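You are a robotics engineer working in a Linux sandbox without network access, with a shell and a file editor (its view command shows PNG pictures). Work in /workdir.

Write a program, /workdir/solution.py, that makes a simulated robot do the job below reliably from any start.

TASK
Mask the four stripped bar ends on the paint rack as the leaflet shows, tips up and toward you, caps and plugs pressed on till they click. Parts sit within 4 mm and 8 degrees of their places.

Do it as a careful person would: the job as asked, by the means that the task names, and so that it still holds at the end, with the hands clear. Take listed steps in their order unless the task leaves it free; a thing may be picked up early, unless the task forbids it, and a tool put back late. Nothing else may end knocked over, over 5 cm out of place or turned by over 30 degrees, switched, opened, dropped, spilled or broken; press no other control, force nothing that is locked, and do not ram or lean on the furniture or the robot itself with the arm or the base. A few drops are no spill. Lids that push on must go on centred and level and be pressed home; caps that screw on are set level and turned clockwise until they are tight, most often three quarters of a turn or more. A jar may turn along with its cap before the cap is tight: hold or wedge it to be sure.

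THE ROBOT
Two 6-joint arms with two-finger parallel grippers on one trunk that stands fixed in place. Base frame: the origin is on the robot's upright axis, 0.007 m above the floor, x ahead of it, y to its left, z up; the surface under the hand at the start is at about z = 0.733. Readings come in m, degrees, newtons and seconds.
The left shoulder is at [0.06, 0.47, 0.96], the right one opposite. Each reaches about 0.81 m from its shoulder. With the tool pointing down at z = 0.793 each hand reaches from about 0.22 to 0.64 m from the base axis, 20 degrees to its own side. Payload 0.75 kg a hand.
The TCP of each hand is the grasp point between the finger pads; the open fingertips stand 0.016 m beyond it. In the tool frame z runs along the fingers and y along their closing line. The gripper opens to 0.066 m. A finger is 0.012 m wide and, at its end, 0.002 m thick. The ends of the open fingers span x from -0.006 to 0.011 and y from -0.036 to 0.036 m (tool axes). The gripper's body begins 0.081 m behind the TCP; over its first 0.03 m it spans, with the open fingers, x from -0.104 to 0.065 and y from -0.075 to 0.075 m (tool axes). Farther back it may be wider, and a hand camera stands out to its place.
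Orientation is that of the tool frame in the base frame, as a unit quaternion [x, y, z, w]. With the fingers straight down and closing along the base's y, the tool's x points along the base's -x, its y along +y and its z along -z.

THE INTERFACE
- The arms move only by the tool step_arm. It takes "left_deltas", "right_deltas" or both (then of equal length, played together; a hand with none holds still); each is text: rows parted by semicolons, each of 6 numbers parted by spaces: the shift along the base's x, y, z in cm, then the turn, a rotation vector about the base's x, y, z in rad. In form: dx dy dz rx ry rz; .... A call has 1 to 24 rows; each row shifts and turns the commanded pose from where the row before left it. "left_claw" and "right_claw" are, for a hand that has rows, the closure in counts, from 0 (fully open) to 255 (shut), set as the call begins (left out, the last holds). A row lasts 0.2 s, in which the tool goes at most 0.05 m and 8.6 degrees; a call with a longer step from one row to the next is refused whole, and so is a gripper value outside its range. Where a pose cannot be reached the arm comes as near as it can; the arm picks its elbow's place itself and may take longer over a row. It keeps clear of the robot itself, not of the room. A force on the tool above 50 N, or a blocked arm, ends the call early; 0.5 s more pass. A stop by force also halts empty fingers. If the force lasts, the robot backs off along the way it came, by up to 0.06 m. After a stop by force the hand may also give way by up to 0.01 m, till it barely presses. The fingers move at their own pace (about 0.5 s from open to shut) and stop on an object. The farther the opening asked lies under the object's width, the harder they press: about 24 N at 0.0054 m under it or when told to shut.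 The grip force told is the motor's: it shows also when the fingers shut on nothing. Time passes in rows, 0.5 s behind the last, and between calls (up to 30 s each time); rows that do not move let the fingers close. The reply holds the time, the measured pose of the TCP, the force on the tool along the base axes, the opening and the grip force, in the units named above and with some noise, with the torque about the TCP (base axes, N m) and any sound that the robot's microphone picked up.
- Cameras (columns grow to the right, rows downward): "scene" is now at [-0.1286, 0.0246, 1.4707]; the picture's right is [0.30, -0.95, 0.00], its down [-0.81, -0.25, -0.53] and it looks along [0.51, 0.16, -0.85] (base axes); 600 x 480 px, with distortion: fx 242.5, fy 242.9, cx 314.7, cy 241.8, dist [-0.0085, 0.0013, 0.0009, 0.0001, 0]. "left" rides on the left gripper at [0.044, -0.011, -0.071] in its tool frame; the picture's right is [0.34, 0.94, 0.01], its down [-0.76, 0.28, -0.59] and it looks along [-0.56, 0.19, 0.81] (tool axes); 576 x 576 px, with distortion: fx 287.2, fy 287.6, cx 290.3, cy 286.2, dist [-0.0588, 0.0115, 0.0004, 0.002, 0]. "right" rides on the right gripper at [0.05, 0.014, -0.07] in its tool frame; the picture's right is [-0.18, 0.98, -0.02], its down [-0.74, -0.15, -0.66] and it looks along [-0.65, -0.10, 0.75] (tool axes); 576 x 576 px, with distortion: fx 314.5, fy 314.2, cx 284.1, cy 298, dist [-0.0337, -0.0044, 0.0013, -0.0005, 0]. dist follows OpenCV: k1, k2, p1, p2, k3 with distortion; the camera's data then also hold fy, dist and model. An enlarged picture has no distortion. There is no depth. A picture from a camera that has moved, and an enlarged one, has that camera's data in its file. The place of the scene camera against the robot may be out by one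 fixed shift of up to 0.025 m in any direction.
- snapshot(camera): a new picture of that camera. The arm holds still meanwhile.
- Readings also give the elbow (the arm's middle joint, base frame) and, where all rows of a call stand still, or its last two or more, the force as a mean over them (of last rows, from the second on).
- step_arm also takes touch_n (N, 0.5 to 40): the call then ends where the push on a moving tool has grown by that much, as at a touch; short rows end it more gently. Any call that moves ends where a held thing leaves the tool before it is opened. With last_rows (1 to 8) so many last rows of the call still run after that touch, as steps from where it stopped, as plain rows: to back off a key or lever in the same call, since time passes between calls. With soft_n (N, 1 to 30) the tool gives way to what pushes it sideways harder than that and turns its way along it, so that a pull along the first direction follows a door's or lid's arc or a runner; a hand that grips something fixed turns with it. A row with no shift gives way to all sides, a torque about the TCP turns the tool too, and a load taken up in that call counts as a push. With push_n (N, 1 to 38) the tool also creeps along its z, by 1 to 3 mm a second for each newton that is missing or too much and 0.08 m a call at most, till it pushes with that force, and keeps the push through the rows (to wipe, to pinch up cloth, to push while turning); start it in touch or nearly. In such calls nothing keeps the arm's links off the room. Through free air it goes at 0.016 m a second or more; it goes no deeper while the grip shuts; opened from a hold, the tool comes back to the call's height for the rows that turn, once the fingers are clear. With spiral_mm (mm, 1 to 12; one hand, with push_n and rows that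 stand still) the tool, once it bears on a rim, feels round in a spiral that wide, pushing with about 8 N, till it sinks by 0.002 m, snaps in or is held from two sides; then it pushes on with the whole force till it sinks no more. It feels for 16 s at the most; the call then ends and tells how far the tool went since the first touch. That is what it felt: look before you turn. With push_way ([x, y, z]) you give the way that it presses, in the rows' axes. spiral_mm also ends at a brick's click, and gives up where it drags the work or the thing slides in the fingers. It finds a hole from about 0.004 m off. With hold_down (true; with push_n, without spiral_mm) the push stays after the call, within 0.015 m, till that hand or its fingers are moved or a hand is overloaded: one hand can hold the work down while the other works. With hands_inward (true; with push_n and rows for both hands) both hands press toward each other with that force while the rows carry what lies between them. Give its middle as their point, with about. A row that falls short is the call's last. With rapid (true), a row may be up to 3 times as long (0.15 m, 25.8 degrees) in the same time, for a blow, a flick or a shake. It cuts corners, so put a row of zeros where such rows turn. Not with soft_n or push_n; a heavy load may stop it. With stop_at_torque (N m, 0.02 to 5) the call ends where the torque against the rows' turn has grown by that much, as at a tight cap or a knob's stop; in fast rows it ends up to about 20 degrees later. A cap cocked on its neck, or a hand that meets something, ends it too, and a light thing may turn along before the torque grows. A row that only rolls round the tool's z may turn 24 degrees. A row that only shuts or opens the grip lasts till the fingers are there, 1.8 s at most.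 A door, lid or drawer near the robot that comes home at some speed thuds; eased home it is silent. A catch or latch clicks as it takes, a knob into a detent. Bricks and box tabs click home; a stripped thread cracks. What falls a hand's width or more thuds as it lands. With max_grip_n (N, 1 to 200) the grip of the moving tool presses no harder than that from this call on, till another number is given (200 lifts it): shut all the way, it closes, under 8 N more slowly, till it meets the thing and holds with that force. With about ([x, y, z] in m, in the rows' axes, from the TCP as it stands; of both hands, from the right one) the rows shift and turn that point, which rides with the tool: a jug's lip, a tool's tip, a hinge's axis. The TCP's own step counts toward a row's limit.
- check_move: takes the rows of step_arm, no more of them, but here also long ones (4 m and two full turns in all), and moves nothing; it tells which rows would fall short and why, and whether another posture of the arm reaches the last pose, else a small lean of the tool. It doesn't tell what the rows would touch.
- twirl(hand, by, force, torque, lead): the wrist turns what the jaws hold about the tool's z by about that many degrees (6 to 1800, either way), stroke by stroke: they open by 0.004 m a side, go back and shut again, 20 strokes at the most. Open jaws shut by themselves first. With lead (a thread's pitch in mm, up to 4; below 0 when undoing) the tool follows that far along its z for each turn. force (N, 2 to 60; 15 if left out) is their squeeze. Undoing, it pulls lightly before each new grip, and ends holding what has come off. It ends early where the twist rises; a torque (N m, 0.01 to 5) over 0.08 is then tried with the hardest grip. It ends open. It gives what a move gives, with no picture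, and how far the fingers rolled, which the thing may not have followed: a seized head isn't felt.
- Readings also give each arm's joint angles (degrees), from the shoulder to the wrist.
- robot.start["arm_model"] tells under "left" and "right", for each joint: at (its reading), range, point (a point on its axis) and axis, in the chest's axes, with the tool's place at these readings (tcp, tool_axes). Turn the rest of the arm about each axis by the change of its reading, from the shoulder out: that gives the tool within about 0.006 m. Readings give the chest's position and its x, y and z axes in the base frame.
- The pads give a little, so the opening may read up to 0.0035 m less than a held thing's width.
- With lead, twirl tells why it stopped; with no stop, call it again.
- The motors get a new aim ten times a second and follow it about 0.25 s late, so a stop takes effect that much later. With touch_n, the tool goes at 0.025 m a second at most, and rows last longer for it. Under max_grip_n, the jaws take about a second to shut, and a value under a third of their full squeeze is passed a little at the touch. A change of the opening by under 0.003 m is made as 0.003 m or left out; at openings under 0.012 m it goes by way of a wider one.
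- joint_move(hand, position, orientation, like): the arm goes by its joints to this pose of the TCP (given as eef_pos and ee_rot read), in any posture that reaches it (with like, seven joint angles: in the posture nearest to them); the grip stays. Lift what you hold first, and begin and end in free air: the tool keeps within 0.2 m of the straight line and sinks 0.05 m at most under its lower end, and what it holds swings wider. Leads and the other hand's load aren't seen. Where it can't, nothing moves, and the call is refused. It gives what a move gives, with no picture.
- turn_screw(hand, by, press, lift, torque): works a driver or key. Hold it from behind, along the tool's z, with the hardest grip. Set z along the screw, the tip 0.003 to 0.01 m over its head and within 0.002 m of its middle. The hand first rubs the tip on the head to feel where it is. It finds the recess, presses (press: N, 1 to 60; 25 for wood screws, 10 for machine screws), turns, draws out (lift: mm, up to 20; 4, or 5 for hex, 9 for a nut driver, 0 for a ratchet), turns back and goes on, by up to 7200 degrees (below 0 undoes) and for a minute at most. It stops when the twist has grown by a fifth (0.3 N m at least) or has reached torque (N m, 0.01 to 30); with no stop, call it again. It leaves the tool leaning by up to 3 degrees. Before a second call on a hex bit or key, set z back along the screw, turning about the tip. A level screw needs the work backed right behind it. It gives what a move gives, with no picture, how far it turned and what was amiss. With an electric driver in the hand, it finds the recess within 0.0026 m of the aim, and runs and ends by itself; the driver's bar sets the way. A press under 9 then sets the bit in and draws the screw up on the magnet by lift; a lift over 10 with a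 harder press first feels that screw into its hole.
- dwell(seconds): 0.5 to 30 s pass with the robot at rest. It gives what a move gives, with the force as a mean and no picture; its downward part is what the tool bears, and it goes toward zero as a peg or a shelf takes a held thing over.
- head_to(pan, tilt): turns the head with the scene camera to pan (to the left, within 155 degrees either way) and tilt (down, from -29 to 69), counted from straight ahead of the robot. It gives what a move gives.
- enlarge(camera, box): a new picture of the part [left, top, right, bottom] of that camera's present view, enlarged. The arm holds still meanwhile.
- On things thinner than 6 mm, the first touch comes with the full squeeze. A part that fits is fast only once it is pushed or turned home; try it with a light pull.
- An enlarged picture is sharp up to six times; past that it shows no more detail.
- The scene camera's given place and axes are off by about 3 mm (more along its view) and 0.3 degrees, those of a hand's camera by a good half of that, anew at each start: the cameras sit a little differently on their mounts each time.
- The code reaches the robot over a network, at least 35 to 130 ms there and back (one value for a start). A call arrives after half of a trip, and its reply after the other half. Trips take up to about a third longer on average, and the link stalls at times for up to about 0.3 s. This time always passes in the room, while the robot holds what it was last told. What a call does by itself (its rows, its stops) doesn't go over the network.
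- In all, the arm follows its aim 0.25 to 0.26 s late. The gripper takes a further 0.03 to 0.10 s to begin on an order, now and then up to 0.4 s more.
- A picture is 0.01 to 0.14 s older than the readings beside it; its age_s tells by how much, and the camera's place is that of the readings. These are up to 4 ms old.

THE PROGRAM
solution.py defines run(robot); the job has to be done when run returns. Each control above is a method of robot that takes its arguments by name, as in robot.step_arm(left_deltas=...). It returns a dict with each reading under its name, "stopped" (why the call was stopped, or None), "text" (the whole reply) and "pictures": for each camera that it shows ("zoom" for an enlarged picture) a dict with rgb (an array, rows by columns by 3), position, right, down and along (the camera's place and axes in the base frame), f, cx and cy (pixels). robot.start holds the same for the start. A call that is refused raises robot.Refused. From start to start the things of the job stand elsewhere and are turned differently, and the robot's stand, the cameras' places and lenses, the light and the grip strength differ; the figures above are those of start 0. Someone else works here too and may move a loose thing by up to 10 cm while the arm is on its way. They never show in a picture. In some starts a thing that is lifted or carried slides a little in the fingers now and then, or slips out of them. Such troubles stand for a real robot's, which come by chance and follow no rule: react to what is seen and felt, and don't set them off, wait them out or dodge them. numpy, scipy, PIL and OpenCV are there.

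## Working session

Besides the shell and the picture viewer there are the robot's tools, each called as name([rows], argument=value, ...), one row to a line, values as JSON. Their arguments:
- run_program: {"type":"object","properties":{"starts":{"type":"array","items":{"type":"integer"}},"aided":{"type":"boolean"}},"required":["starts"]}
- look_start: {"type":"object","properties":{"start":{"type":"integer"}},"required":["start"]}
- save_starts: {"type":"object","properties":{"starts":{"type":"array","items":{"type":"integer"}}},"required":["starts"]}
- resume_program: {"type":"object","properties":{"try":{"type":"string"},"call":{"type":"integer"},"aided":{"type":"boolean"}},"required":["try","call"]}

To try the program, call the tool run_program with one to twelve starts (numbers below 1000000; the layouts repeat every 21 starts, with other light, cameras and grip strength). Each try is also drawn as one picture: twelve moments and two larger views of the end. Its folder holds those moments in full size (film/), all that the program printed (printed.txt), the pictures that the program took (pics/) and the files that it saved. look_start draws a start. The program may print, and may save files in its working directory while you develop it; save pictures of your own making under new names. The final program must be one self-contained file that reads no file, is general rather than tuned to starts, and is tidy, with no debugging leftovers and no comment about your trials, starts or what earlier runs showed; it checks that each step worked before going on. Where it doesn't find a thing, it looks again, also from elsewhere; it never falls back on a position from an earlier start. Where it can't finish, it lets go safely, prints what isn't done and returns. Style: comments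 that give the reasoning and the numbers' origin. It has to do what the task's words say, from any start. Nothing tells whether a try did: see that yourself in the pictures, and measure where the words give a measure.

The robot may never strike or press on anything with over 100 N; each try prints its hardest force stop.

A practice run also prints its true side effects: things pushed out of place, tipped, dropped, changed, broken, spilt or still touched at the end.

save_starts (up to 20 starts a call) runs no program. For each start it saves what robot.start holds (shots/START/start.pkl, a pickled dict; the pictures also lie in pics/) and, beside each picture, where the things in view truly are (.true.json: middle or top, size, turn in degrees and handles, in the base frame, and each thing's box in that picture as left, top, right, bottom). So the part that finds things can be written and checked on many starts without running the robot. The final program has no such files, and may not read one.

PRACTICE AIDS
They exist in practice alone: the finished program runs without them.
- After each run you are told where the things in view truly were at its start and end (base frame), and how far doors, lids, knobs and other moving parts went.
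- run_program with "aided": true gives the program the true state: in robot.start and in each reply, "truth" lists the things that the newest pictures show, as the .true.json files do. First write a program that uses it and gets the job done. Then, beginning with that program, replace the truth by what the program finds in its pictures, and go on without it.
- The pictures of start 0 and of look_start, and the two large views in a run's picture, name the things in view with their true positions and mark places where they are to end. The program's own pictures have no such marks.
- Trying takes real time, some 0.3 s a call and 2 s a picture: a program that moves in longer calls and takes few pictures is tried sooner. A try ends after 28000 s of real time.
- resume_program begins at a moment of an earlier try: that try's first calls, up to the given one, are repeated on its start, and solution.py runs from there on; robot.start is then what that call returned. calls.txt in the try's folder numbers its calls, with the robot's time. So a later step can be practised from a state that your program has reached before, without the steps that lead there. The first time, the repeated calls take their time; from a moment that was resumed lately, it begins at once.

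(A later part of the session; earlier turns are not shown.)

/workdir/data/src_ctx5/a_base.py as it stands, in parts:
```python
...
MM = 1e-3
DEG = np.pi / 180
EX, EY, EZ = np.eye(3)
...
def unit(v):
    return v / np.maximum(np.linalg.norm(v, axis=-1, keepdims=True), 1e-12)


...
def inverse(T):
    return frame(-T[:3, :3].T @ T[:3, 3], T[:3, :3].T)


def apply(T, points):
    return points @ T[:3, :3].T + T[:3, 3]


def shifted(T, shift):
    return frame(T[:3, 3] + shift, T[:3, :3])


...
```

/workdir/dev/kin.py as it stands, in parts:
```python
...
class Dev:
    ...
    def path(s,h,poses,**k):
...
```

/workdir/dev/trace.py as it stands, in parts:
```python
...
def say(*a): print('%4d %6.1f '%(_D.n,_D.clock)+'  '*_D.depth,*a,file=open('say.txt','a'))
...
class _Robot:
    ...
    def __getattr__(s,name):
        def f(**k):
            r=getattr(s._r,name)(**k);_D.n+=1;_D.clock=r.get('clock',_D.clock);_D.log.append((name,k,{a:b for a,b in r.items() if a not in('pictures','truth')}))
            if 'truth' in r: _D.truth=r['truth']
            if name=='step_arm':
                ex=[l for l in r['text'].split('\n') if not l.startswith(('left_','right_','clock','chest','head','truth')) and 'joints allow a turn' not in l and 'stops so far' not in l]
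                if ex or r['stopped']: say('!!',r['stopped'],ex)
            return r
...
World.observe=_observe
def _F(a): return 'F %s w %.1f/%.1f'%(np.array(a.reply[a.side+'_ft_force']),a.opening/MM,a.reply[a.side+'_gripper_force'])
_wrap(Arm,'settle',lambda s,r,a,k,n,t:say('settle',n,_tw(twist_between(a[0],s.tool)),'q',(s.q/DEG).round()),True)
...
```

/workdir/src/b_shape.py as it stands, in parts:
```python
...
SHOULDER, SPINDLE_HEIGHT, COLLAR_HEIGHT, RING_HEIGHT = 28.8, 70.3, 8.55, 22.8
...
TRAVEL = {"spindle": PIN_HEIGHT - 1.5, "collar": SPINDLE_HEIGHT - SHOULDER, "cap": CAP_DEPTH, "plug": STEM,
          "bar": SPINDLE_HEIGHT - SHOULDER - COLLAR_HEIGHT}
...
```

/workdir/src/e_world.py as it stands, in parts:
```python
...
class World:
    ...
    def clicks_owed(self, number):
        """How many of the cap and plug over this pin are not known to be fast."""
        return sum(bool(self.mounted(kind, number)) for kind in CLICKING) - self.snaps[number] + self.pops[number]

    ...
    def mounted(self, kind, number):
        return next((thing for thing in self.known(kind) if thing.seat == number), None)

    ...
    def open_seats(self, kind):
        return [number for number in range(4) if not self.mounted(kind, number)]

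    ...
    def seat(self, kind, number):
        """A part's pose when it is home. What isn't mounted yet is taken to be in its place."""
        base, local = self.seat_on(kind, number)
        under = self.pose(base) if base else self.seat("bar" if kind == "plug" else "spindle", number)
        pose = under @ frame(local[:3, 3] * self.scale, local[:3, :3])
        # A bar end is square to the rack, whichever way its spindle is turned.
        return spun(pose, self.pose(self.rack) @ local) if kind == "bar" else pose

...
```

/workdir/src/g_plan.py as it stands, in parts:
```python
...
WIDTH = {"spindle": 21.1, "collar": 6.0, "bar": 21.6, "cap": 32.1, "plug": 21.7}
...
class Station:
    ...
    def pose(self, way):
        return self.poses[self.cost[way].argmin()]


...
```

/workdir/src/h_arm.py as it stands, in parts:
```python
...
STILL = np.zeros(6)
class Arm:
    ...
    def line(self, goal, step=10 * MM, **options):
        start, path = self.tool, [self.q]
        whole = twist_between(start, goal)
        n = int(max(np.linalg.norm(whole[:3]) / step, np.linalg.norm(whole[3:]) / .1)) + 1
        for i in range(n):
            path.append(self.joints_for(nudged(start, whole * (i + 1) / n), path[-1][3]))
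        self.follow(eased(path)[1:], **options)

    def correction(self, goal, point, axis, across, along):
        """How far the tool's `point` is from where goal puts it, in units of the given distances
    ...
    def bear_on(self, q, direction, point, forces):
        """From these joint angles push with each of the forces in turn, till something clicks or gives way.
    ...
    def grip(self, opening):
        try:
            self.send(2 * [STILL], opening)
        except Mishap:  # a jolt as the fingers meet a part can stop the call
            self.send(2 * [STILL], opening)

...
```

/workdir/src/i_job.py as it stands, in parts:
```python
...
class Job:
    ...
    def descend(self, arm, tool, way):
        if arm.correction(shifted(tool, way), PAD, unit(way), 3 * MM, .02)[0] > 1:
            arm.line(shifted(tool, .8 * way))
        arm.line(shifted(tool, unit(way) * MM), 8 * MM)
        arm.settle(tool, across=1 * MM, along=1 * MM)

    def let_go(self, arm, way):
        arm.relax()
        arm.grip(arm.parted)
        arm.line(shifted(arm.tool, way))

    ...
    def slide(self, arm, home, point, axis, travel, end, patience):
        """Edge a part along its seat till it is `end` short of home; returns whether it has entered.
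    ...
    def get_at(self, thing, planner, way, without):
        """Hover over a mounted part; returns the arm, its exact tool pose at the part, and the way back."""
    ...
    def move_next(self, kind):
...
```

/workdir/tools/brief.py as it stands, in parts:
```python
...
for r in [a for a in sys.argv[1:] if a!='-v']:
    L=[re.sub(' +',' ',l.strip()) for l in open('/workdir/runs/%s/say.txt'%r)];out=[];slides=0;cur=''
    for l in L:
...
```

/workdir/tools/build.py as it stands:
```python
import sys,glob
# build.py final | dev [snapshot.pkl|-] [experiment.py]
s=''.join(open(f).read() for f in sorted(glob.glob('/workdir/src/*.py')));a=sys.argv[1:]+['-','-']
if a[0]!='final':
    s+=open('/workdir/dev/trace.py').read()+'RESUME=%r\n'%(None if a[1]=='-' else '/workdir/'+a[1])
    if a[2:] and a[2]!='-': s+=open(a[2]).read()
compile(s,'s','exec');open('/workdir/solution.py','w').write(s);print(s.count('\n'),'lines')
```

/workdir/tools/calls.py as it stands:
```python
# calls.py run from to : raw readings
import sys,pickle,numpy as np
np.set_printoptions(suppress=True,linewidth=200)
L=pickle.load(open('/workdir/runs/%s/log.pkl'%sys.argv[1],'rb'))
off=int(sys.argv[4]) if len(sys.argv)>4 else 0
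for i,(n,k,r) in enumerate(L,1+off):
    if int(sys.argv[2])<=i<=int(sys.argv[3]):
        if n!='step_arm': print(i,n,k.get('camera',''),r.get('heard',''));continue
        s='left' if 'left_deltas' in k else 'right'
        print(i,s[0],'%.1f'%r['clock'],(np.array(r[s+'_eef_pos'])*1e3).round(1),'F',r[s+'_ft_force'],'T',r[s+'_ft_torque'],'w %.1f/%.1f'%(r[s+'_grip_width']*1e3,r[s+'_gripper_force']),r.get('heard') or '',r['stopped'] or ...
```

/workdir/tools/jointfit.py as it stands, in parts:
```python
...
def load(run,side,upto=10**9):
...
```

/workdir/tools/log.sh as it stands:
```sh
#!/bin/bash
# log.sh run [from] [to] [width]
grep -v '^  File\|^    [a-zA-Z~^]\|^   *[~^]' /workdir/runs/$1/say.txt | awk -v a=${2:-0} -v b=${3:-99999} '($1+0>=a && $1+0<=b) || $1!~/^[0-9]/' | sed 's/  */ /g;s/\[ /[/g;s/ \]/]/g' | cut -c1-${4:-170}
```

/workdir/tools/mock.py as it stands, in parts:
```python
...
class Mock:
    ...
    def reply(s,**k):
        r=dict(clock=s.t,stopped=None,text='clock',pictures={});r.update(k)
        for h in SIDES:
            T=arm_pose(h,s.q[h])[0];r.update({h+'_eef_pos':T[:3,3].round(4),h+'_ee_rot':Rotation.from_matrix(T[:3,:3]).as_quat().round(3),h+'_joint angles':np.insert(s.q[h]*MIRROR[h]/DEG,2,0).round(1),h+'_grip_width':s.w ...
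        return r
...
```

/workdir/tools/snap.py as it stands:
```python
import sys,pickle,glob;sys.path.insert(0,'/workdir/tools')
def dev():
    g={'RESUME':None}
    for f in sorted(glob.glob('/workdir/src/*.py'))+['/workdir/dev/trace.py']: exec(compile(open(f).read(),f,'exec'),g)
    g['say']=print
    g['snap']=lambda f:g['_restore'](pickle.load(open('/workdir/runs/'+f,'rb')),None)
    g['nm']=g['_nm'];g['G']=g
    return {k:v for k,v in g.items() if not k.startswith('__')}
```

```bash
cd /workdir && cat > tools/plugs.py <<'E'
# plugs.py runs... : per plug push: along/up drift of the plug (mm) + sounds
import sys,re,pickle,numpy as np
from scipy.spatial.transform import Rotation as Ro
for r in sys.argv[1:]:
    L=pickle.load(open('/workdir/runs/%s/log.pkl'%r,'rb'));S=[re.sub(' +',' ',l.strip()) for l in open('/workdir/runs/%s/say.txt'%r)];on=None;off=int(S[-1].split()[0])-len(L)
    for l in S:
        p=l.split(' ')
        if len(p)<3 or not p[0].isdigit(): continue
        if p[2]=='mount': on=p[4].startswith('plug');side=p[3]
        if on and p[2]=='settle': a=int(p[0])
        if on and p[2]=='grip':
            on=None;out=[];P0=None
            for n,k,x in L[a-1-off:int(p[0])-off]:
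                if n!='step_arm': out.append('pic'+str(x.get('heard') or ''));continue
                P=(np.array(x[side+'_eef_pos'])+Ro.from_quat(x[side+'_ee_rot']).apply([0,0,.02]))*1e3
                if P0 is None: P0=P;continue
                d=P-P0;h=np.hypot(*d[:2]);c,s=np.cos(.66),np.sin(.66);F=x[side+'_ft_force']
                out.append('%.0f/%+.1f(%.0f,%.0f)%s'%(h*c-d[2]*s,h*s+d[2]*c,-F[0],F[2],(x.get('heard') or '').upper().replace(' ','')))
            print(r[4:],a,' '.join(out[1:]))
E
python tools/plugs.py 021_start9 021_start10 021_start11 021_start13 021_start14 021_start15 021_start16 021_start17
```

```text
start9 789 6/+0.2(-0,-1) 9/+0.5(6,8) 11/+1.2(7,7) 11/+0.8(3,1) 13/-0.5(8,3)POP 13/-0.1(6,1) 13/+0.6(10,1) 14/+0.7(14,0) 15/+0.4(18,3) 15/+2.0(22,4)SNAP 14/+1.6(-1,0) 14/+1.5(-3,1)SNAP
start9 818 8/-1.7(3,3) 13/-1.2(10,3) 13/-0.6(1,0) 14/+0.1(9,1)POP 15/+0.4(12,4) 16/+0.7(20,6)SNAP 15/-0.9(-2,3) 15/-0.8(-0,0)SNAP
start9 846 6/+0.7(4,4) 9/+1.8(10,2) 12/-0.1(12,4) 12/-0.8(4,3) 13/-0.3(9,6)POP 13/+2.2(-1,1) 13/+1.0(2,4) 14/-0.1(19,3) 14/+1.4(21,4)SNAP 13/+2.0(10,2) 13/+2.2(-2,0)
start9 900 6/-1.8(4,8) 9/-0.8(-1,0) 11/-0.8(7,8) 11/-0.4(3,2) 12/+0.3(7,4) 12/-0.5(8,4) 13/+0.3(12,4)POP 13/+0.4(18,5) 14/+0.3(19,9)SNAP,SNAP 13/-0.0(-2,-1) 13/-0.1(1,-0)
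start10 656 7/-1.2(9,3) 9/+0.0(5,3) 13/-0.7(11,4) 14/-0.4(0,1) 16/+0.5(4,1)SNAP,POP 15/-1.1(-6,0) 15/-1.4(0,-2)SNAP
start10 694 8/+6.0(6,1)POP 11/+6.2(13,3)SNAP 10/+6.1(3,3) 10/+6.2(4,2)
start10 774 9/-0.5(10,7) 12/+1.4(-1,1) 13/+2.3(4,2)SNAP 12/+2.8(-1,1) 12/+2.8(0,0)
start10 815 5/+0.8(-1,5) 8/-1.4(10,3) 11/-1.9(6,5) 12/-2.0(5,3) 12/-1.1(2,1) 14/-0.0(12,-0)POP,SNAP 14/-0.4(4,-0) 14/-1.3(3,-1)SNAP
start11 602 7/-1.5(7,3) 11/-0.4(13,2) 11/-0.3(7,0) 12/-1.1(0,1) 13/-1.7(17,3) 14/-0.9(13,6)SNAP 13/-0.6(2,1) 13/-0.6(5,1) 13/+0.9(-5,1)
start11 639 4/-1.7(7,3) 6/-1.6(18,0) 9/-1.7(11,3) 10/-1.7(20,2) 10/-1.6(14,3) 11/-1.1(5,4)POP 11/-0.9(2,2) 12/-0.7(10,3)SNAP 11/-1.8(9,-3) 11/-1.8(8,-1)
start11 743 7/-0.0(5,6) 8/-0.4(9,5) 11/+0.7(8,8) 11/+0.7(4,4) 11/+0.4(4,4) 12/+0.6(6,0) 12/+1.7(7,1)POP 12/+1.7(8,1) 13/+1.9(15,6)SNAP 13/+0.6(8,4) 13/+2.1(2,2)
start11 844 8/-1.5(2,3)POP 11/-1.7(6,7)SNAP 12/-1.4(7,6) 14/-2.0(7,7)
start13 662 5/-0.9(9,2) 9/-1.2(7,4) 12/+0.2(10,3) 12/-0.2(5,3) 13/+0.1(2,3)POP 13/-0.5(6,-0)SNAP 13/-1.3(7,-0) 13/-1.1(-6,0)
start13 760 7/-0.6(7,3) 10/-0.7(10,2) 12/-1.2(6,4) 13/+1.0(10,1) 13/+1.3(12,4) 13/+1.6(11,5)POP 14/+2.2(20,6)SNAP 14/+1.9(6,5) 13/+1.8(1,1)SNAP
start13 789 7/-0.1(6,8) 12/+0.8(10,7) 13/+0.5(4,-1) 13/+1.5(8,0)POP 14/+1.9(11,3)SNAP 14/+1.8(5,1) 14/+1.7(0,1)SNAP
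start13 814 7/-0.0(8,4) 10/+1.2(0,4) 13/+0.1(10,5) 13/+0.6(4,0) 14/+1.5(14,3)POP 15/+1.9(9,3)SNAP 15/+1.8(2,2) 15/+1.9(3,1)SNAP
start14 603 8/+0.6(12,2) 12/+0.7(5,5) 12/-0.2(7,2) 14/+0.1(3,3)POP 14/-0.2(7,2) 14/-0.2(12,2) 14/+0.2(19,3) 15/+1.6(26,4)SNAP 14/+1.6(12,1) 15/+2.6(10,1)SNAP
start14 635 7/-0.8(7,9) 11/-0.6(-4,1) 13/-0.1(8,8) 13/+0.3(1,-2) 15/+0.4(4,-2)POP 15/+0.9(11,3)SNAP 15/+0.6(8,4) 14/+1.3(-3,-2)SNAP
start14 667 6/+0.7(9,7) 8/+1.6(3,5) 12/+0.7(10,7) 13/-0.3(8,5) 14/-0.9(2,-2)POP 14/+0.5(2,-2) 14/+0.6(8,1) 16/+0.6(10,0)SNAP 15/-0.3(6,2) 16/-0.4(-4,-2)SNAP
start14 711 7/+2.5(1,5) 11/+0.6(6,2) 13/+1.1(1,2) 12/+1.5(3,4) 13/+0.3(4,4) 13/+0.5(2,1) 14/+0.9(4,2) 14/+0.7(12,4) 15/+1.2(15,3)SNAP 14/+0.6(2,1) 15/+1.0(3,1)
start15 612 6/-1.7(5,5) 9/-1.0(6,3) 11/+0.7(11,4) 11/+1.5(8,-1) 12/+0.5(4,2)POP 13/+0.4(12,3)SNAP,SNAP 12/+1.1(9,0) 12/+1.4(7,0)
start15 637 8/-0.8(5,5) 12/-0.1(10,4) 12/+0.9(10,1) 13/+1.9(12,3) 13/+2.5(19,6) 14/+4.0(22,8)SNAP 13/+3.2(12,4) 13/+3.1(1,0)
start15 664 8/-0.1(5,5) 11/+0.1(10,5) 12/+0.4(9,1) 12/+1.9(8,3)POP 14/+1.8(16,4)SNAP 13/+1.7(7,3) 14/+2.6(5,2)SNAP
start15 691 6/+0.8(-1,2) 9/+0.4(8,2) 11/+1.1(2,2) 12/+0.5(0,0) 13/-1.2(4,1) 14/-0.7(13,1) 14/-0.3(18,4)SNAP 14/-1.3(9,1) 14/-0.7(8,2)
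start16 616 5/-1.4(4,7) 7/-1.9(7,6) 13/+0.7(1,3) 14/-0.7(8,9) 14/-0.5(0,-2) 15/-1.5(7,1) 16/-0.6(10,2) 16/-0.6(19,5)SNAP 16/-1.4(-1,1) 16/-2.7(-2,-1)
start16 648 5/+0.3(6,7) 7/+2.8(7,7) 7/+4.1(7,6) 13/+0.7(6,5) 13/+2.0(6,1) 13/+2.2(9,2)POP 14/+2.2(14,4) 14/+3.1(22,9)SNAP 13/+3.1(2,4) 12/+3.6(-3,0)
start16 738 4/+0.0(9,4) 9/+0.7(3,3) 10/+0.3(19,3) 10/+0.2(7,4) 11/+1.0(8,4)POP 11/+0.8(2,1) 11/+1.2(6,3) 11/+1.4(13,3) 12/+1.9(22,4)SNAP 11/+1.5(8,-1) 12/+1.7(11,-2)SNAP
start16 784 7/-1.6(3,4) 12/-2.4(9,4) 13/+0.2(2,1)POP 13/+0.2(8,3) 13/+0.4(8,2) 14/+0.4(15,5) 14/+1.0(20,6)SNAP,SNAP 14/-0.2(0,2) 15/+0.2(-4,1)
start17 805 7/+0.9(-2,4) 10/+1.3(4,4) 12/+0.5(7,3) 12/-1.3(2,2) 13/+0.5(4,1) 13/+0.3(10,1)POP 14/+0.4(13,1)SNAP 14/+0.3(5,1)SNAP 14/+0.1(0,0)
start17 834 5/+1.8(2,5) 7/+1.2(3,4) 12/+1.4(9,3) 12/+1.8(3,1) 14/+1.8(4,2)POP 14/+2.3(11,3)SNAP 14/+1.9(-3,-0) 14/+1.8(2,-0)SNAP
start17 868 6/-0.2(5,4) 9/-0.3(1,3) 11/-0.6(12,3) 11/+0.0(3,2) 13/-2.5(8,4)POP 13/-0.9(-1,-0) 14/-1.2(15,1) 14/-1.1(11,3) 15/-0.6(17,5)SNAP 14/-0.6(14,2) 14/-0.8(-5,-0)SNAP
start17 915 7/-0.5(6,7) 12/+0.2(10,8) 13/+0.3(6,1) 14/+0.5(7,0)POP 14/+0.5(13,5) 14/+0.8(18,8) 15/+1.2(24,11)SNAP 14/+0.9(4,2) 15/+2.4(-1,2)SNAP
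```

```bash
cd /workdir && ls runs/021_start14/s0*.pkl | tail -7 | tr '\n' ' '; cat > dev/expA.py <<'E'
def experiment(J):
    W=J.world
    def wig(arm,tool,name,d,amounts):
        out=[]
        for a in amounts:
            try: arm.line(shifted(tool,d*a*MM),strain=STILL)
            except Mishap as e: out.append('STOP')
            out.append('%g:%.1f%s'%(a,(arm.tool[:3,3]-tool[:3,3])@d/MM,str(arm.reply.get('heard') or '').upper()))
        print(name,*out)
    for n in (0,3):
        b=W.mounted('bar',n);arm,tool,way=J.get_at(b,J.schedule.planners['bar'],None,[b]);J.descend(arm,tool,way);arm.grip(.018);tool=arm.tool;X=-W.pose(b)[:3,0];X=unit(X*[1,1,0])
        print('grip',arm.reply.get('heard'))
        for name,d,am in (('fwd',X,(2,4,7,10,0)),('back',-X,(2,4,7,10,0)),('down',-EZ,(1,2,4,7,10,0)),('up',EZ,(1,2,3,4,0,0))): wig(arm,tool,name,d,am)
        J.let_go(arm,way);print('owed',W.clicks_owed(n))
    for kind,n in (('plug',1),('cap',1),('cap',2),('plug',2)):
        t=W.mounted(kind,n);ax=W.seat(kind,n)[:3,2]
        try:
            arm,tool,way=J.get_at(t,J.schedule.planners[kind],ax*.03,[t]);J.descend(arm,tool,way);arm.grip((WIDTH[kind]*W.scale-6)*MM);print('grip',arm.reply.get('heard'));tool=arm.tool
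            wig(arm,tool,kind+str(n),ax,(1,2,3,5,8,12,17,24));J.let_go(arm,way)
        except Mishap as e: print(e)
E
python tools/build.py dev runs/021_start14/s0754.pkl dev/expA.py
```

```text
runs/021_start14/s0550.pkl runs/021_start14/s0589.pkl runs/021_start14/s0616.pkl runs/021_start14/s0646.pkl runs/021_start14/s0680.pkl runs/021_start14/s0696.pkl runs/021_start14/s0754.pkl 2529 lines
```

resume_program(try="021_start14", call=754)

```text
start 14: the program ran to its end; ended at 1409 s after 133 calls; force stops 1, the hardest at 50 N; side effects: none; picture: runs/022_start14/film.png
truly, at the start (base frame, m): wooden spindle middle [0.289, 0.323, 0.772], turned -142.0 degrees; masking collar middle [0.417, -0.128, 0.741], turned 62.0 degrees; stripped bar end middle [0.506, 0.365, 0.757], turned -169.0 degrees; wooden spindle middle [0.376, 0.201, 0.772], turned -48.0 degrees; masking collar middle [0.479, 0.113, 0.741], turned -99.0 degrees; stripped bar end middle [0.528, 0.288, 0.757], turned 175.0 degrees; wooden spindle middle [0.376, 0.323, 0.772], turned -159.0 degrees; masking collar middle [0.433, 0.192, 0.741], turned -146.0 degrees; stripped bar end middle [0.334, 0.05, 0.757], turned -81.0 degrees; wooden spindle middle [0.42, -0.243, 0.772], turned -25.0 degrees; masking collar middle [0.534, -0.017, 0.741], turned -25.0 degrees; stripped bar end middle [0.623, -0.146, 0.757], turned -176.0 degrees; masking cap middle [0.476, 0.216, 0.745], turned -153.0 degrees; masking plug middle [0.66, -0.083, 0.755], turned 31.0 degrees; masking cap middle [0.474, 0.066, 0.745], turned -101.0 degrees; masking plug middle [0.615, -0.088, 0.755], turned -104.0 degrees
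truly, at the end (base frame, m): wooden spindle middle [0.612, 0.076, 0.79], turned 34.0 degrees; stripped bar end middle [0.545, 0.187, 0.813], turned -169.0 degrees; wooden spindle middle [0.588, 0.195, 0.79], turned -57.0 degrees; masking collar middle [0.6, 0.136, 0.789], turned -73.0 degrees; stripped bar end middle [0.557, 0.13, 0.812], turned -173.0 degrees; wooden spindle middle [0.6, 0.135, 0.79], turned 143.0 degrees; masking collar middle [0.588, 0.195, 0.789], turned -170.0 degrees; stripped bar end middle [0.569, 0.068, 0.812], turned -172.0 degrees; wooden spindle middle [0.625, 0.016, 0.79], turned -8.0 degrees; masking collar middle [0.612, 0.076, 0.789], turned -2.0 degrees; stripped bar end middle [0.581, 0.007, 0.826], turned -170.0 degrees; masking cap middle [0.587, 0.195, 0.825], turned -130.0 degrees; masking cap middle [0.621, 0.046, 0.768], turned 134.0 degrees; masking plug middle [0.498, 0.06, 0.748], turned -65.0 degrees; masking cap middle [0.622, 0.015, 0.84], turned 166.0 degrees; masking plug middle [0.485, 0.12, 0.748], turned 106.0 degrees
grip None
fwd 2:0.1 4:1.2 7:2.7 STOP 10:3.1 0:0.9
back 2:-1.1POP 4:0.4 7:1.3 10:2.1 0:-3.2
down 1:-18.0 2:-16.9 4:-16.3 7:-15.9 10:-14.1 0:-12.9
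up 1:12.4 2:12.5 3:12.5 4:13.6 0:12.7 0:13.0
owed 1
grip None
fwd 2:0.3 4:0.8 7:1.5 10:1.9 0:-0.3
back 2:0.7 4:1.2 7:2.0 10:2.3POP 0:-0.1
down 1:-1.1 2:-0.5 4:-0.3 7:1.6 10:1.5 0:1.2
up 1:0.1SNAP 2:0.3 3:0.3 4:0.5 0:0.6 0:0.5
owed 0
grip None
plug1 1:-0.0 2:0.1 3:0.1 5:0.5 8:1.5POP 12:2.9 17:4.4 24:22.6POP
grip None
cap1 1:3.0 2:2.9 3:2.9 5:4.7 8:8.1 12:13.5 17:16.7 24:27.3
grip None
cap2 1:-0.2 2:-0.3 3:1.4 5:1.6 8:1.9 12:2.1 17:2.7 24:20.4POP
grip None
plug2 1:-0.1 2:-0.2 3:0.2 5:1.1 8:1.9 12:3.3 17:16.2POP 24:22.3
```

```bash
cd /workdir && export OMP_NUM_THREADS=1
cat > tmp/t4.py <<'E'
import sys,glob;sys.path.insert(0,'/workdir/tools')
from snap import *;G=dev()['G'];globals().update({k:v for k,v in G.items() if not k.startswith('__')})
for s in (9,10,11,13,14,15,16,17):
    for f in sorted(glob.glob('runs/021_start%d/s0*.pkl'%s)):
        J=snap(f[5:]);W=J.world
        if not W.open_seats('cap'): break
    R=W.pose(W.rack);o=[]
    for n in range(4):
        sp,b,c=(inverse(R)@W.pose(W.mounted(k,n)) for k in('spindle','bar','cap'))
        o.append('sp %.1f bar %.1f cap %.1f gap %.1f'%(-sp[0,2]/DEG,-b[0,2]/DEG,-c[0,2]/DEG,(c[2,3]-b[2,3])/MM-RING_HEIGHT*W.scale))
    print(f[9:],'%.2f'%W.scale,' | '.join(o))
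E
python tmp/t4.py
```

```text
start9/s0769.pkl 1.00 sp 1.0 bar 2.0 cap 0.7 gap 0.4 | sp 0.7 bar 2.2 cap 0.8 gap -0.3 | sp 1.7 bar 2.0 cap 1.1 gap 0.5 | sp 1.6 bar 2.0 cap 1.2 gap 0.7
start10/s0635.pkl 0.99 sp 0.5 bar 1.7 cap 0.9 gap 0.2 | sp 0.8 bar 1.9 cap 0.7 gap 0.3 | sp 1.4 bar 1.7 cap 1.0 gap 0.6 | sp 0.8 bar 2.1 cap 0.8 gap -0.1
start11/s0587.pkl 0.96 sp 1.3 bar 1.9 cap 1.2 gap 0.2 | sp 1.1 bar 2.0 cap 1.0 gap 0.2 | sp 1.6 bar 2.0 cap 1.4 gap 0.4 | sp 0.5 bar 2.0 cap 1.0 gap 0.1
start13/s0645.pkl 1.03 sp 2.7 bar 1.6 cap 1.4 gap 1.0 | sp 0.7 bar 1.6 cap 1.1 gap 0.6 | sp 0.6 bar 1.7 cap 1.0 gap -0.0 | sp 0.7 bar 2.0 cap 0.7 gap 0.1
start14/s0589.pkl 1.01 sp 1.1 bar 1.7 cap 1.1 gap 0.6 | sp 0.8 bar 1.8 cap 0.7 gap 0.1 | sp 0.3 bar 1.7 cap 0.5 gap 0.2 | sp 0.5 bar 1.7 cap 0.6 gap 0.1
start15/s0598.pkl 0.95 sp 1.4 bar 1.7 cap 1.3 gap 0.3 | sp 1.7 bar 1.5 cap 1.1 gap 0.5 | sp 1.1 bar 1.8 cap 1.5 gap 0.4 | sp 1.1 bar 1.9 cap 1.2 gap 0.0
start16/s0600.pkl 0.98 sp 1.1 bar 1.9 cap 0.9 gap 0.0 | sp 1.8 bar 1.4 cap 1.0 gap 0.7 | sp 1.1 bar 1.5 cap 1.0 gap 0.6 | sp 0.9 bar 1.5 cap 0.9 gap 0.7
start17/s0791.pkl 1.00 sp 0.3 bar 1.5 cap 0.5 gap 0.1 | sp 1.0 bar 1.7 cap 0.6 gap 0.3 | sp 0.4 bar 1.7 cap 0.7 gap 0.1 | sp 0.2 bar 1.7 cap 0.3 gap -0.5
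```

```bash
cd /workdir && cat > dev/expB.py <<'E'
LIFT,FLAT=[3.5]*4,.28
def experiment(J):
    W=J.world;lifts=iter(LIFT)
    def slide_on(arm,thing,number,home,point,axis):
        lift=next(lifts)*MM;travel=TRAVEL['plug']*W.scale*MM;out=[];snd=arm.send;h0=apply(home,point);X=-unit(axis*[1,1,0]);snaps=W.snaps[number]
        def send(*a,**k):
            try: snd(*a,**k)
            finally: d=(apply(arm.tool,point)-h0)/MM;out.append('%.1f/%.1f%s'%(d@X,d[2],str(arm.reply.get('heard') or '').upper()))
        arm.send=send
        J.slide(arm,home,point,axis,travel,travel-4*MM,1);out.append('|');home=shifted(home,EZ*lift)
        J.slide(arm,home,point,axis,travel,1*MM,0);out.append('|')
        if W.snaps[number]==snaps: arm.bear_on(arm.correction(home,point,axis,MM,MM)[1],-unit(axis*[1,1,FLAT]),point,(1.5,3,4.5,6,8,10,12,15))
        del arm.send;print(arm.side,number,lift,*out);return True
    J.slide_on=slide_on
    while W.open_seats('plug'): J.move_next('plug')
    print([W.clicks_owed(n) for n in range(4)],dict(W.pops))
E
python tools/build.py dev runs/021_start14/s0589.pkl dev/expB.py
```

```text
2525 lines
```

resume_program(try="021_start14", call=589)

```text
start 14: the program ran to its end; ended at 950 s after 25 calls; force stops 0; side effects: mk plug is still touched; picture: runs/023_start14/film.png
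truly, at the start (base frame, m): wooden spindle middle [0.289, 0.323, 0.772], turned -142.0 degrees; masking collar middle [0.417, -0.128, 0.741], turned 62.0 degrees; stripped bar end middle [0.506, 0.365, 0.757], turned -169.0 degrees; wooden spindle middle [0.376, 0.201, 0.772], turned -48.0 degrees; masking collar middle [0.479, 0.113, 0.741], turned -99.0 degrees; stripped bar end middle [0.528, 0.288, 0.757], turned 175.0 degrees; wooden spindle middle [0.376, 0.323, 0.772], turned -159.0 degrees; masking collar middle [0.433, 0.192, 0.741], turned -146.0 degrees; stripped bar end middle [0.334, 0.05, 0.757], turned -81.0 degrees; wooden spindle middle [0.42, -0.243, 0.772], turned -25.0 degrees; masking collar middle [0.534, -0.017, 0.741], turned -25.0 degrees; stripped bar end middle [0.623, -0.146, 0.757], turned -176.0 degrees; masking cap middle [0.476, 0.216, 0.745], turned -153.0 degrees; masking plug middle [0.66, -0.083, 0.755], turned 31.0 degrees; masking cap middle [0.474, 0.066, 0.745], turned -101.0 degrees; masking plug middle [0.615, -0.088, 0.755], turned -104.0 degrees
truly, at the end (base frame, m): wooden spindle middle [0.612, 0.076, 0.79], turned 38.0 degrees; masking collar middle [0.626, 0.016, 0.789], turned 63.0 degrees; stripped bar end middle [0.545, 0.187, 0.813], turned -169.0 degrees; wooden spindle middle [0.588, 0.195, 0.79], turned -55.0 degrees; masking collar middle [0.6, 0.136, 0.789], turned -68.0 degrees; stripped bar end middle [0.557, 0.128, 0.813], turned -169.0 degrees; wooden spindle middle [0.6, 0.136, 0.79], turned 145.0 degrees; masking collar middle [0.588, 0.195, 0.789], turned -167.0 degrees; stripped bar end middle [0.57, 0.066, 0.813], turned -167.0 degrees; wooden spindle middle [0.626, 0.016, 0.79], turned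 -9.0 degrees; masking collar middle [0.613, 0.075, 0.789], turned 3.0 degrees; stripped bar end middle [0.586, 0.007, 0.816], turned -167.0 degrees; masking cap middle [0.587, 0.195, 0.825], turned -129.0 degrees; masking plug middle [0.66, -0.083, 0.755], turned 31.0 degrees; masking cap middle [0.612, 0.076, 0.825], turned -65.0 degrees; masking plug middle [0.615, -0.088, 0.755], turned -104.0 degrees
t
    if self.slide_on(arm, thing, number, home, point, axis):
       ~~~~~~~~~~~~~^^^^^^^^^^^^^^^^^^^^^^^^^^^^^^^^^^^^^^^
  File "solution.py", line 2522, in slide_on
    del arm.send;print(arm.side,number,lift,*out);return True
        ^^^^^^^^
AttributeError: 'Arm' object has no attribute 'send'
```

```bash
cd /workdir; f() { bash tools/log.sh $1 $2 $3 ${4:-150} | sed 's/the commanded pose is now.*//'; echo; }; f 021_start9 452 481 | grep -v 'overview\|search_by'; python tools/calls.py 021_start9 455 462 | cut -c1-150
```

```text
 452 712.4 grip 31.6 F [9.3 -7.4 0.5] w 31.4/0.0
 453 715.0 line [0.542 0.1084 0.8691] [3. -1.6 4.3] [0. -0.2 0.1] F [-3.2 2.7 -8.1] w 31.4/0.2
 454 715.0 see left collar1:81/0 plug1:83/0 holder3:93/0 plug2:80/0 plug0:95/1 spindle3:83/1 plug3:94/1 rack2:92/1 spindle0:73/1 collar2:79/4 wob [0. 
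 454 715.0 sight bar1 q 0.69 #40/95 [-0.3 -0.1 1.4] [-0.8 2.2 -0.2]
 454 715.0 inspect bar1 proud 2.2 home True owed 0 skew [0.1]
 454 715.0 PLAN (bar0,carry(right 1.2 pitch 16 from [0.534 -0.159 0.74] to [0.562 -0.081 0.794]),0) cpu 0.5
 454 715.0 pick right bar0 carry(right 1.2 pitch 16 from [0.534 -0.159 0.74] to [0.562 -0.081 0.794])
 455 720.9 travel left [0.3 0.45 1.049] [1.5 -0.2 2.3] [-0.1 -0.6 -0.2] q [-5. -23. 114. -0. 88. -5.] cpu 0.0
 456 725.5 travel right [0.484 -0.158 0.806] [1.2 0.7 -3.3] [-0.2 0.3 -0.2] q [39. 36. 89. -12. 38. 59.] cpu 0.0
 457 725.5 see right bar0:76/1 wob [-0.1 0.1 0.2] [-0. -0. 0.]
 458 728.2 line [0.4847 -0.1525 0.7629] [0.3 0.2 0.4] [0.2 -0.3 -0.2] F [-8.2 -7. 5.6] w 31.4/0.0
 460 730.6 settle 2 [0. 0.7 -0.1] [0.2 -0.3 0.3] q [40. 41. 89. -14. 32. 61.]
 461 731.8 grip 13.6 F [-3.6 -2.4 4.] w 20.5/30.8
 462 734.9 !! stopped in row 9 (right hand): the held thing left the tool; 
 462 734.9 MISHAP the right arm was stopped in row 9 (right hand): the held thing left the tool; 
 462 734.9 free_hands
 462 734.9 take_stock
 463 739.5 travel right [0.3 -0.45 1.049] [6.1 2.6 11.4] [0.9 -1.1 -0.3] q [5. -22. 112. 1. 89. 5.] cpu 0.0
 469 739.5 sight bar3 q 0.74 #12/26 [0.3 -0.1 0.2] [0.2 -1.1 0.4]
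 469 739.5 sight bar1 q 0.77 #13/26 [0.8 0.2 0.2] [-0.4 0.5 0.2]
 469 739.5 see scene cap3:87/1 cap1:86/0 cap0:87/1 cap2:83/1 plug1:74/1 plug0:74/1 collar0:87/0 plug2:74/0 holder3:96/0 plug3:73/0 spindle1:82/0 colla
 469 739.5 sight bar0 None None
 469 739.5 sight bar0 None None
 469 739.5 PLAN (bar0,carry(left 7.4 pitch -16 from [0.624 0.103 0.755] to [0.35 -0.04 0.739]),None) cpu 5.2
 469 739.5 pick left bar0 carry(left 7.4 pitch -16 from [0.624 0.103 0.755] to [0.35 -0.04 0.739])
 469 739.5 !! TIGHT 4.1 clutter 0
 471 759.6 travel left [0.553 0.1 0.82] [2.2 -0.6 -6.3] [0.2 -0.2 -0.3] q [-44. 64. 33. 24. 77. 145.] cpu 0.1
 472 759.6 see left collar1:79/1 plug0:81/0 plug1:84/1 spindle0:68/6 spindle3:77/2 bar1:79/1 holder3:97/1 MISS bar0 wob [0. -0.6 0.3] [0.1 -0. 0.]
 472 759.6 MISHAP the bar isn't where it was
 472 759.6 free_hands
 472 759.6 take_stock
 472 759.6 !! TIGHT 0.9 clutter 0
 474 766.8 travel left [0.3 0.45 1.049] [0.8 -1.1 5.7] [0.1 -0.1 -0.2] q [-5. -22. 113. 0. 89. -5.] cpu 0.1
 480 766.8 sight bar3 q 0.73 #12/26 [0.1 -0. -0.] [0.1 -0.1 0.]
 480 766.8 sight bar1 None None
 480 766.8 sight bar1 q 0.68 #54/146 [-0. 0.1 0.7] [3.2 0.9 -44.1]
 480 766.8 see scene cap3:87/1 cap1:86/0 cap0:87/1 cap2:83/1 plug3:74/0 collar0:86/1 spindle1:82/0 rack2:96/0 collar1:87/0 spindle3:84/0 spindle0:82/0
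 480 766.8 sight bar0 None None
 480 766.8 sight bar0 None None
 480 766.8 reseat bar1
 481 777.0 travel left [0.561 0.14 0.86] [0.8 -0.3 -5.3] [0.2 0.6 0.7] q [-31. 45. 62. -8. 56. 25.] cpu 0.0

455 l 720.9 [ 299.7  450.8 1051.1] F [10.7, -1.6, 4.5] T [-0.04, -0.37, 0.02] w 31.4/0.0  
456 r 725.5 [ 484.7 -162.3  803.7] F [-10.7, -9.3, 4.2] T [-0.15, 0.31, -0.11] w 31.4/0.1  
457 enlarge right 
458 r 728.2 [ 485.8 -158.1  763.8] F [-8.2, -7.0, 5.6] T [-0.19, 0.28, -0.1] w 31.4/0.0  
459 r 729.4 [ 486.4 -157.2  764. ] F [1.2, 2.1, 4.2] T [-0.14, 0.07, 0.03] w 31.4/0.0  
460 r 730.6 [ 485.6 -157.5  762.3] F [1.1, 1.0, 3.6] T [0.17, -0.27, 0.07] w 31.4/0.0  
461 r 731.8 [ 485.4 -157.7  761.9] F [-3.6, -2.4, 4.0] T [0.26, -0.31, 0.08] w 20.5/30.8  
462 r 734.9 [ 480.8 -165.2  804.7] F [-1.1, 0.6, -0.2] T [0.0, -0.1, 0.05] w 13.6/0.0  stopped in row 9 (right hand): the held thing left the tool; th
```

```bash
cd /workdir && sed -i 's/snd=arm.send;h0/snd=Arm.send;h0/; s/arm.send=send/Arm.send=send/; s/del arm.send;/Arm.send=snd;/' dev/expB.py && python tools/build.py dev runs/021_start14/s0589.pkl dev/expB.py; python - <<'E'
import cv2
a=[cv2.imread('/workdir/runs/021_start9/o%04d.jpg'%n) for n in (469,480)]
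print(a[0].shape);h,w=a[0].shape[:2]
import numpy as np
cv2.imwrite('/workdir/tmp/m.jpg',np.hstack([x[int(h*.1):int(h*.62),int(w*.35):int(w*.72)] for x in a]))
E
bash tools/log.sh 021_start9 481 530 130 | grep 'PLAN\|inspect\|sight\|pick'
```

```text
2525 lines
(621, 1721, 3)
 494 795.4 sight bar1 q 0.79 #40/95 [0.7 0.5 0.5] [-0.3 0.4 -0.3]
 494 795.4 inspect bar1 proud 2.1 home True owed 0 skew [-0.3]
 494 795.4 PLAN (bar2,carry(left 1.5 pitch -24 from [0.33 0.226 0.74] to [0.581 0.039 0.794]),2) cpu 0.5
 494 795.4 pick left bar2 carry(left 1.5 pitch -24 from [0.33 0.226 0.74] to [0.581 0.039 0.794])
 502 810.1 sight bar2 q 0.71 #22/45 [-0.4 0.1 -0.] [0.2 -0.6 -0.1]
 505 817.2 sight bar2 q 0.76 #21/45 [-0.1 -0.1 -0.] [-0.8 -0.5 -0.3]
 507 819.4 sight bar2 q 0.76 #22/45 [-0. -0.1 0.] [-0.4 -0.1 -0.1]
 513 826.6 sight bar2 q 0.73 #22/45 [-0. -0.1 -0.1] [-0.4 -0.2 -0.1]
 521 837.0 sight bar2 q 0.67 #38/95 [0.3 0.1 0.8] [0.4 1. -0.3]
 521 837.0 inspect bar2 proud 0.6 home True owed 0 skew [0.2]
 521 837.0 PLAN (bar0,carry(right 1.6 pitch -24 from [0.53 -0.15 0.74] to [0.562 -0.081 0.794]),0) cpu 0.4
 521 837.0 pick right bar0 carry(right 1.6 pitch -24 from [0.53 -0.15 0.74] to [0.562 -0.081 0.794])
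 530 864.0 sight bar0 q 0.60 #22/45 [-0.8 0. 0.] [-0.6 0.1 -0.2]
```

View /workdir/tmp/m.jpg

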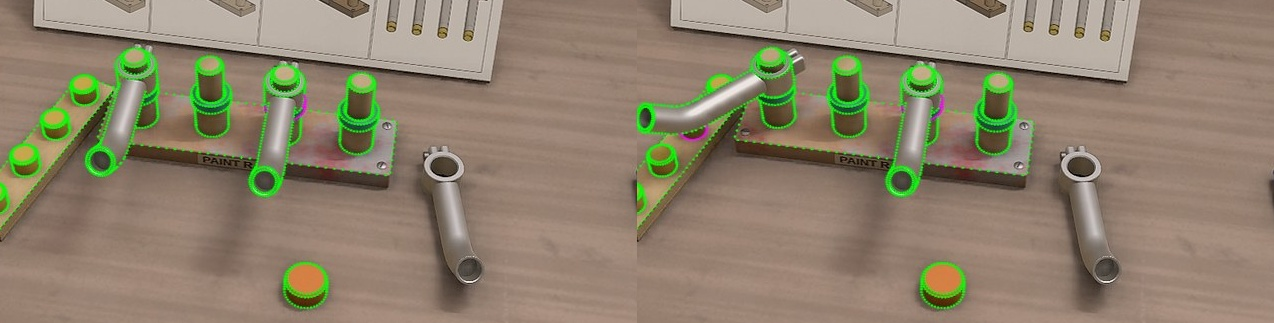

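resume_program(try="021_start14", call=589)

```text
start 14: the program ran to its end; ended at 1108 s after 122 calls; force stops 0; side effects: none; picture: runs/024_start14/film.png
truly, at the start (base frame, m): wooden spindle middle [0.289, 0.323, 0.772], turned -142.0 degrees; masking collar middle [0.417, -0.128, 0.741], turned 62.0 degrees; stripped bar end middle [0.506, 0.365, 0.757], turned -169.0 degrees; wooden spindle middle [0.376, 0.201, 0.772], turned -48.0 degrees; masking collar middle [0.479, 0.113, 0.741], turned -99.0 degrees; stripped bar end middle [0.528, 0.288, 0.757], turned 175.0 degrees; wooden spindle middle [0.376, 0.323, 0.772], turned -159.0 degrees; masking collar middle [0.433, 0.192, 0.741], turned -146.0 degrees; stripped bar end middle [0.334, 0.05, 0.757], turned -81.0 degrees; wooden spindle middle [0.42, -0.243, 0.772], turned -25.0 degrees; masking collar middle [0.534, -0.017, 0.741], turned -25.0 degrees; stripped bar end middle [0.623, -0.146, 0.757], turned -176.0 degrees; masking cap middle [0.476, 0.216, 0.745], turned -153.0 degrees; masking plug middle [0.66, -0.083, 0.755], turned 31.0 degrees; masking cap middle [0.474, 0.066, 0.745], turned -101.0 degrees; masking plug middle [0.615, -0.088, 0.755], turned -104.0 degrees
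truly, at the end (base frame, m): wooden spindle middle [0.612, 0.076, 0.79], turned 39.0 degrees; stripped bar end middle [0.545, 0.187, 0.813], turned -169.0 degrees; masking collar middle [0.6, 0.136, 0.789], turned -67.0 degrees; stripped bar end middle [0.557, 0.127, 0.813], turned -169.0 degrees; wooden spindle middle [0.6, 0.135, 0.79], turned 146.0 degrees; stripped bar end middle [0.57, 0.066, 0.813], turned -167.0 degrees; masking collar middle [0.613, 0.075, 0.789], turned 4.0 degrees; stripped bar end middle [0.582, 0.008, 0.813], turned -170.0 degrees; masking cap middle [0.587, 0.195, 0.825], turned -128.0 degrees; masking plug middle [0.473, 0.173, 0.828], turned -88.0 degrees; masking cap middle [0.612, 0.075, 0.825], turned -65.0 degrees; masking plug middle [0.498, 0.049, 0.828], turned -114.0 degrees; masking cap middle [0.624, 0.016, 0.825], turned 162.0 degrees; masking plug middle [0.485, 0.113, 0.828], turned 114.0 degrees; masking cap middle [0.599, 0.135, 0.825], turned -102.0 degrees; masking plug middle [0.51, -0.005, 0.828], turned 22.0 degrees
right 0 0.0035 -8.0/5.5 -5.8/4.9 | -1.5/4.5 | 1.5/6.0 2.3/6.7 3.1/7.1 4.0/5.9SNAP 3.1/5.2
right 1 0.0035 -8.3/6.4 -5.3/4.3 | -1.0/3.5 | 1.7/3.7 3.1/5.4 5.1/8.9 6.0/8.4SNAP 5.1/8.2
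right 2 0.0035 -7.2/5.3 -5.5/4.7 | -2.3/2.4 | 1.4/3.1 2.5/4.5 4.1/7.4 5.8/10.9 4.8/9.2SNAP
left 3 0.0035 -6.7/6.6 -3.9/5.0 | -0.1/4.3 | 2.0/5.4 2.7/6.1 3.2/6.5 3.9/6.7 5.2/6.5SNAP 3.9/6.0
[0, 0, 0, 0] {None: 0, 1: 0, 2: 0, 3: 0, 0: 0}
```

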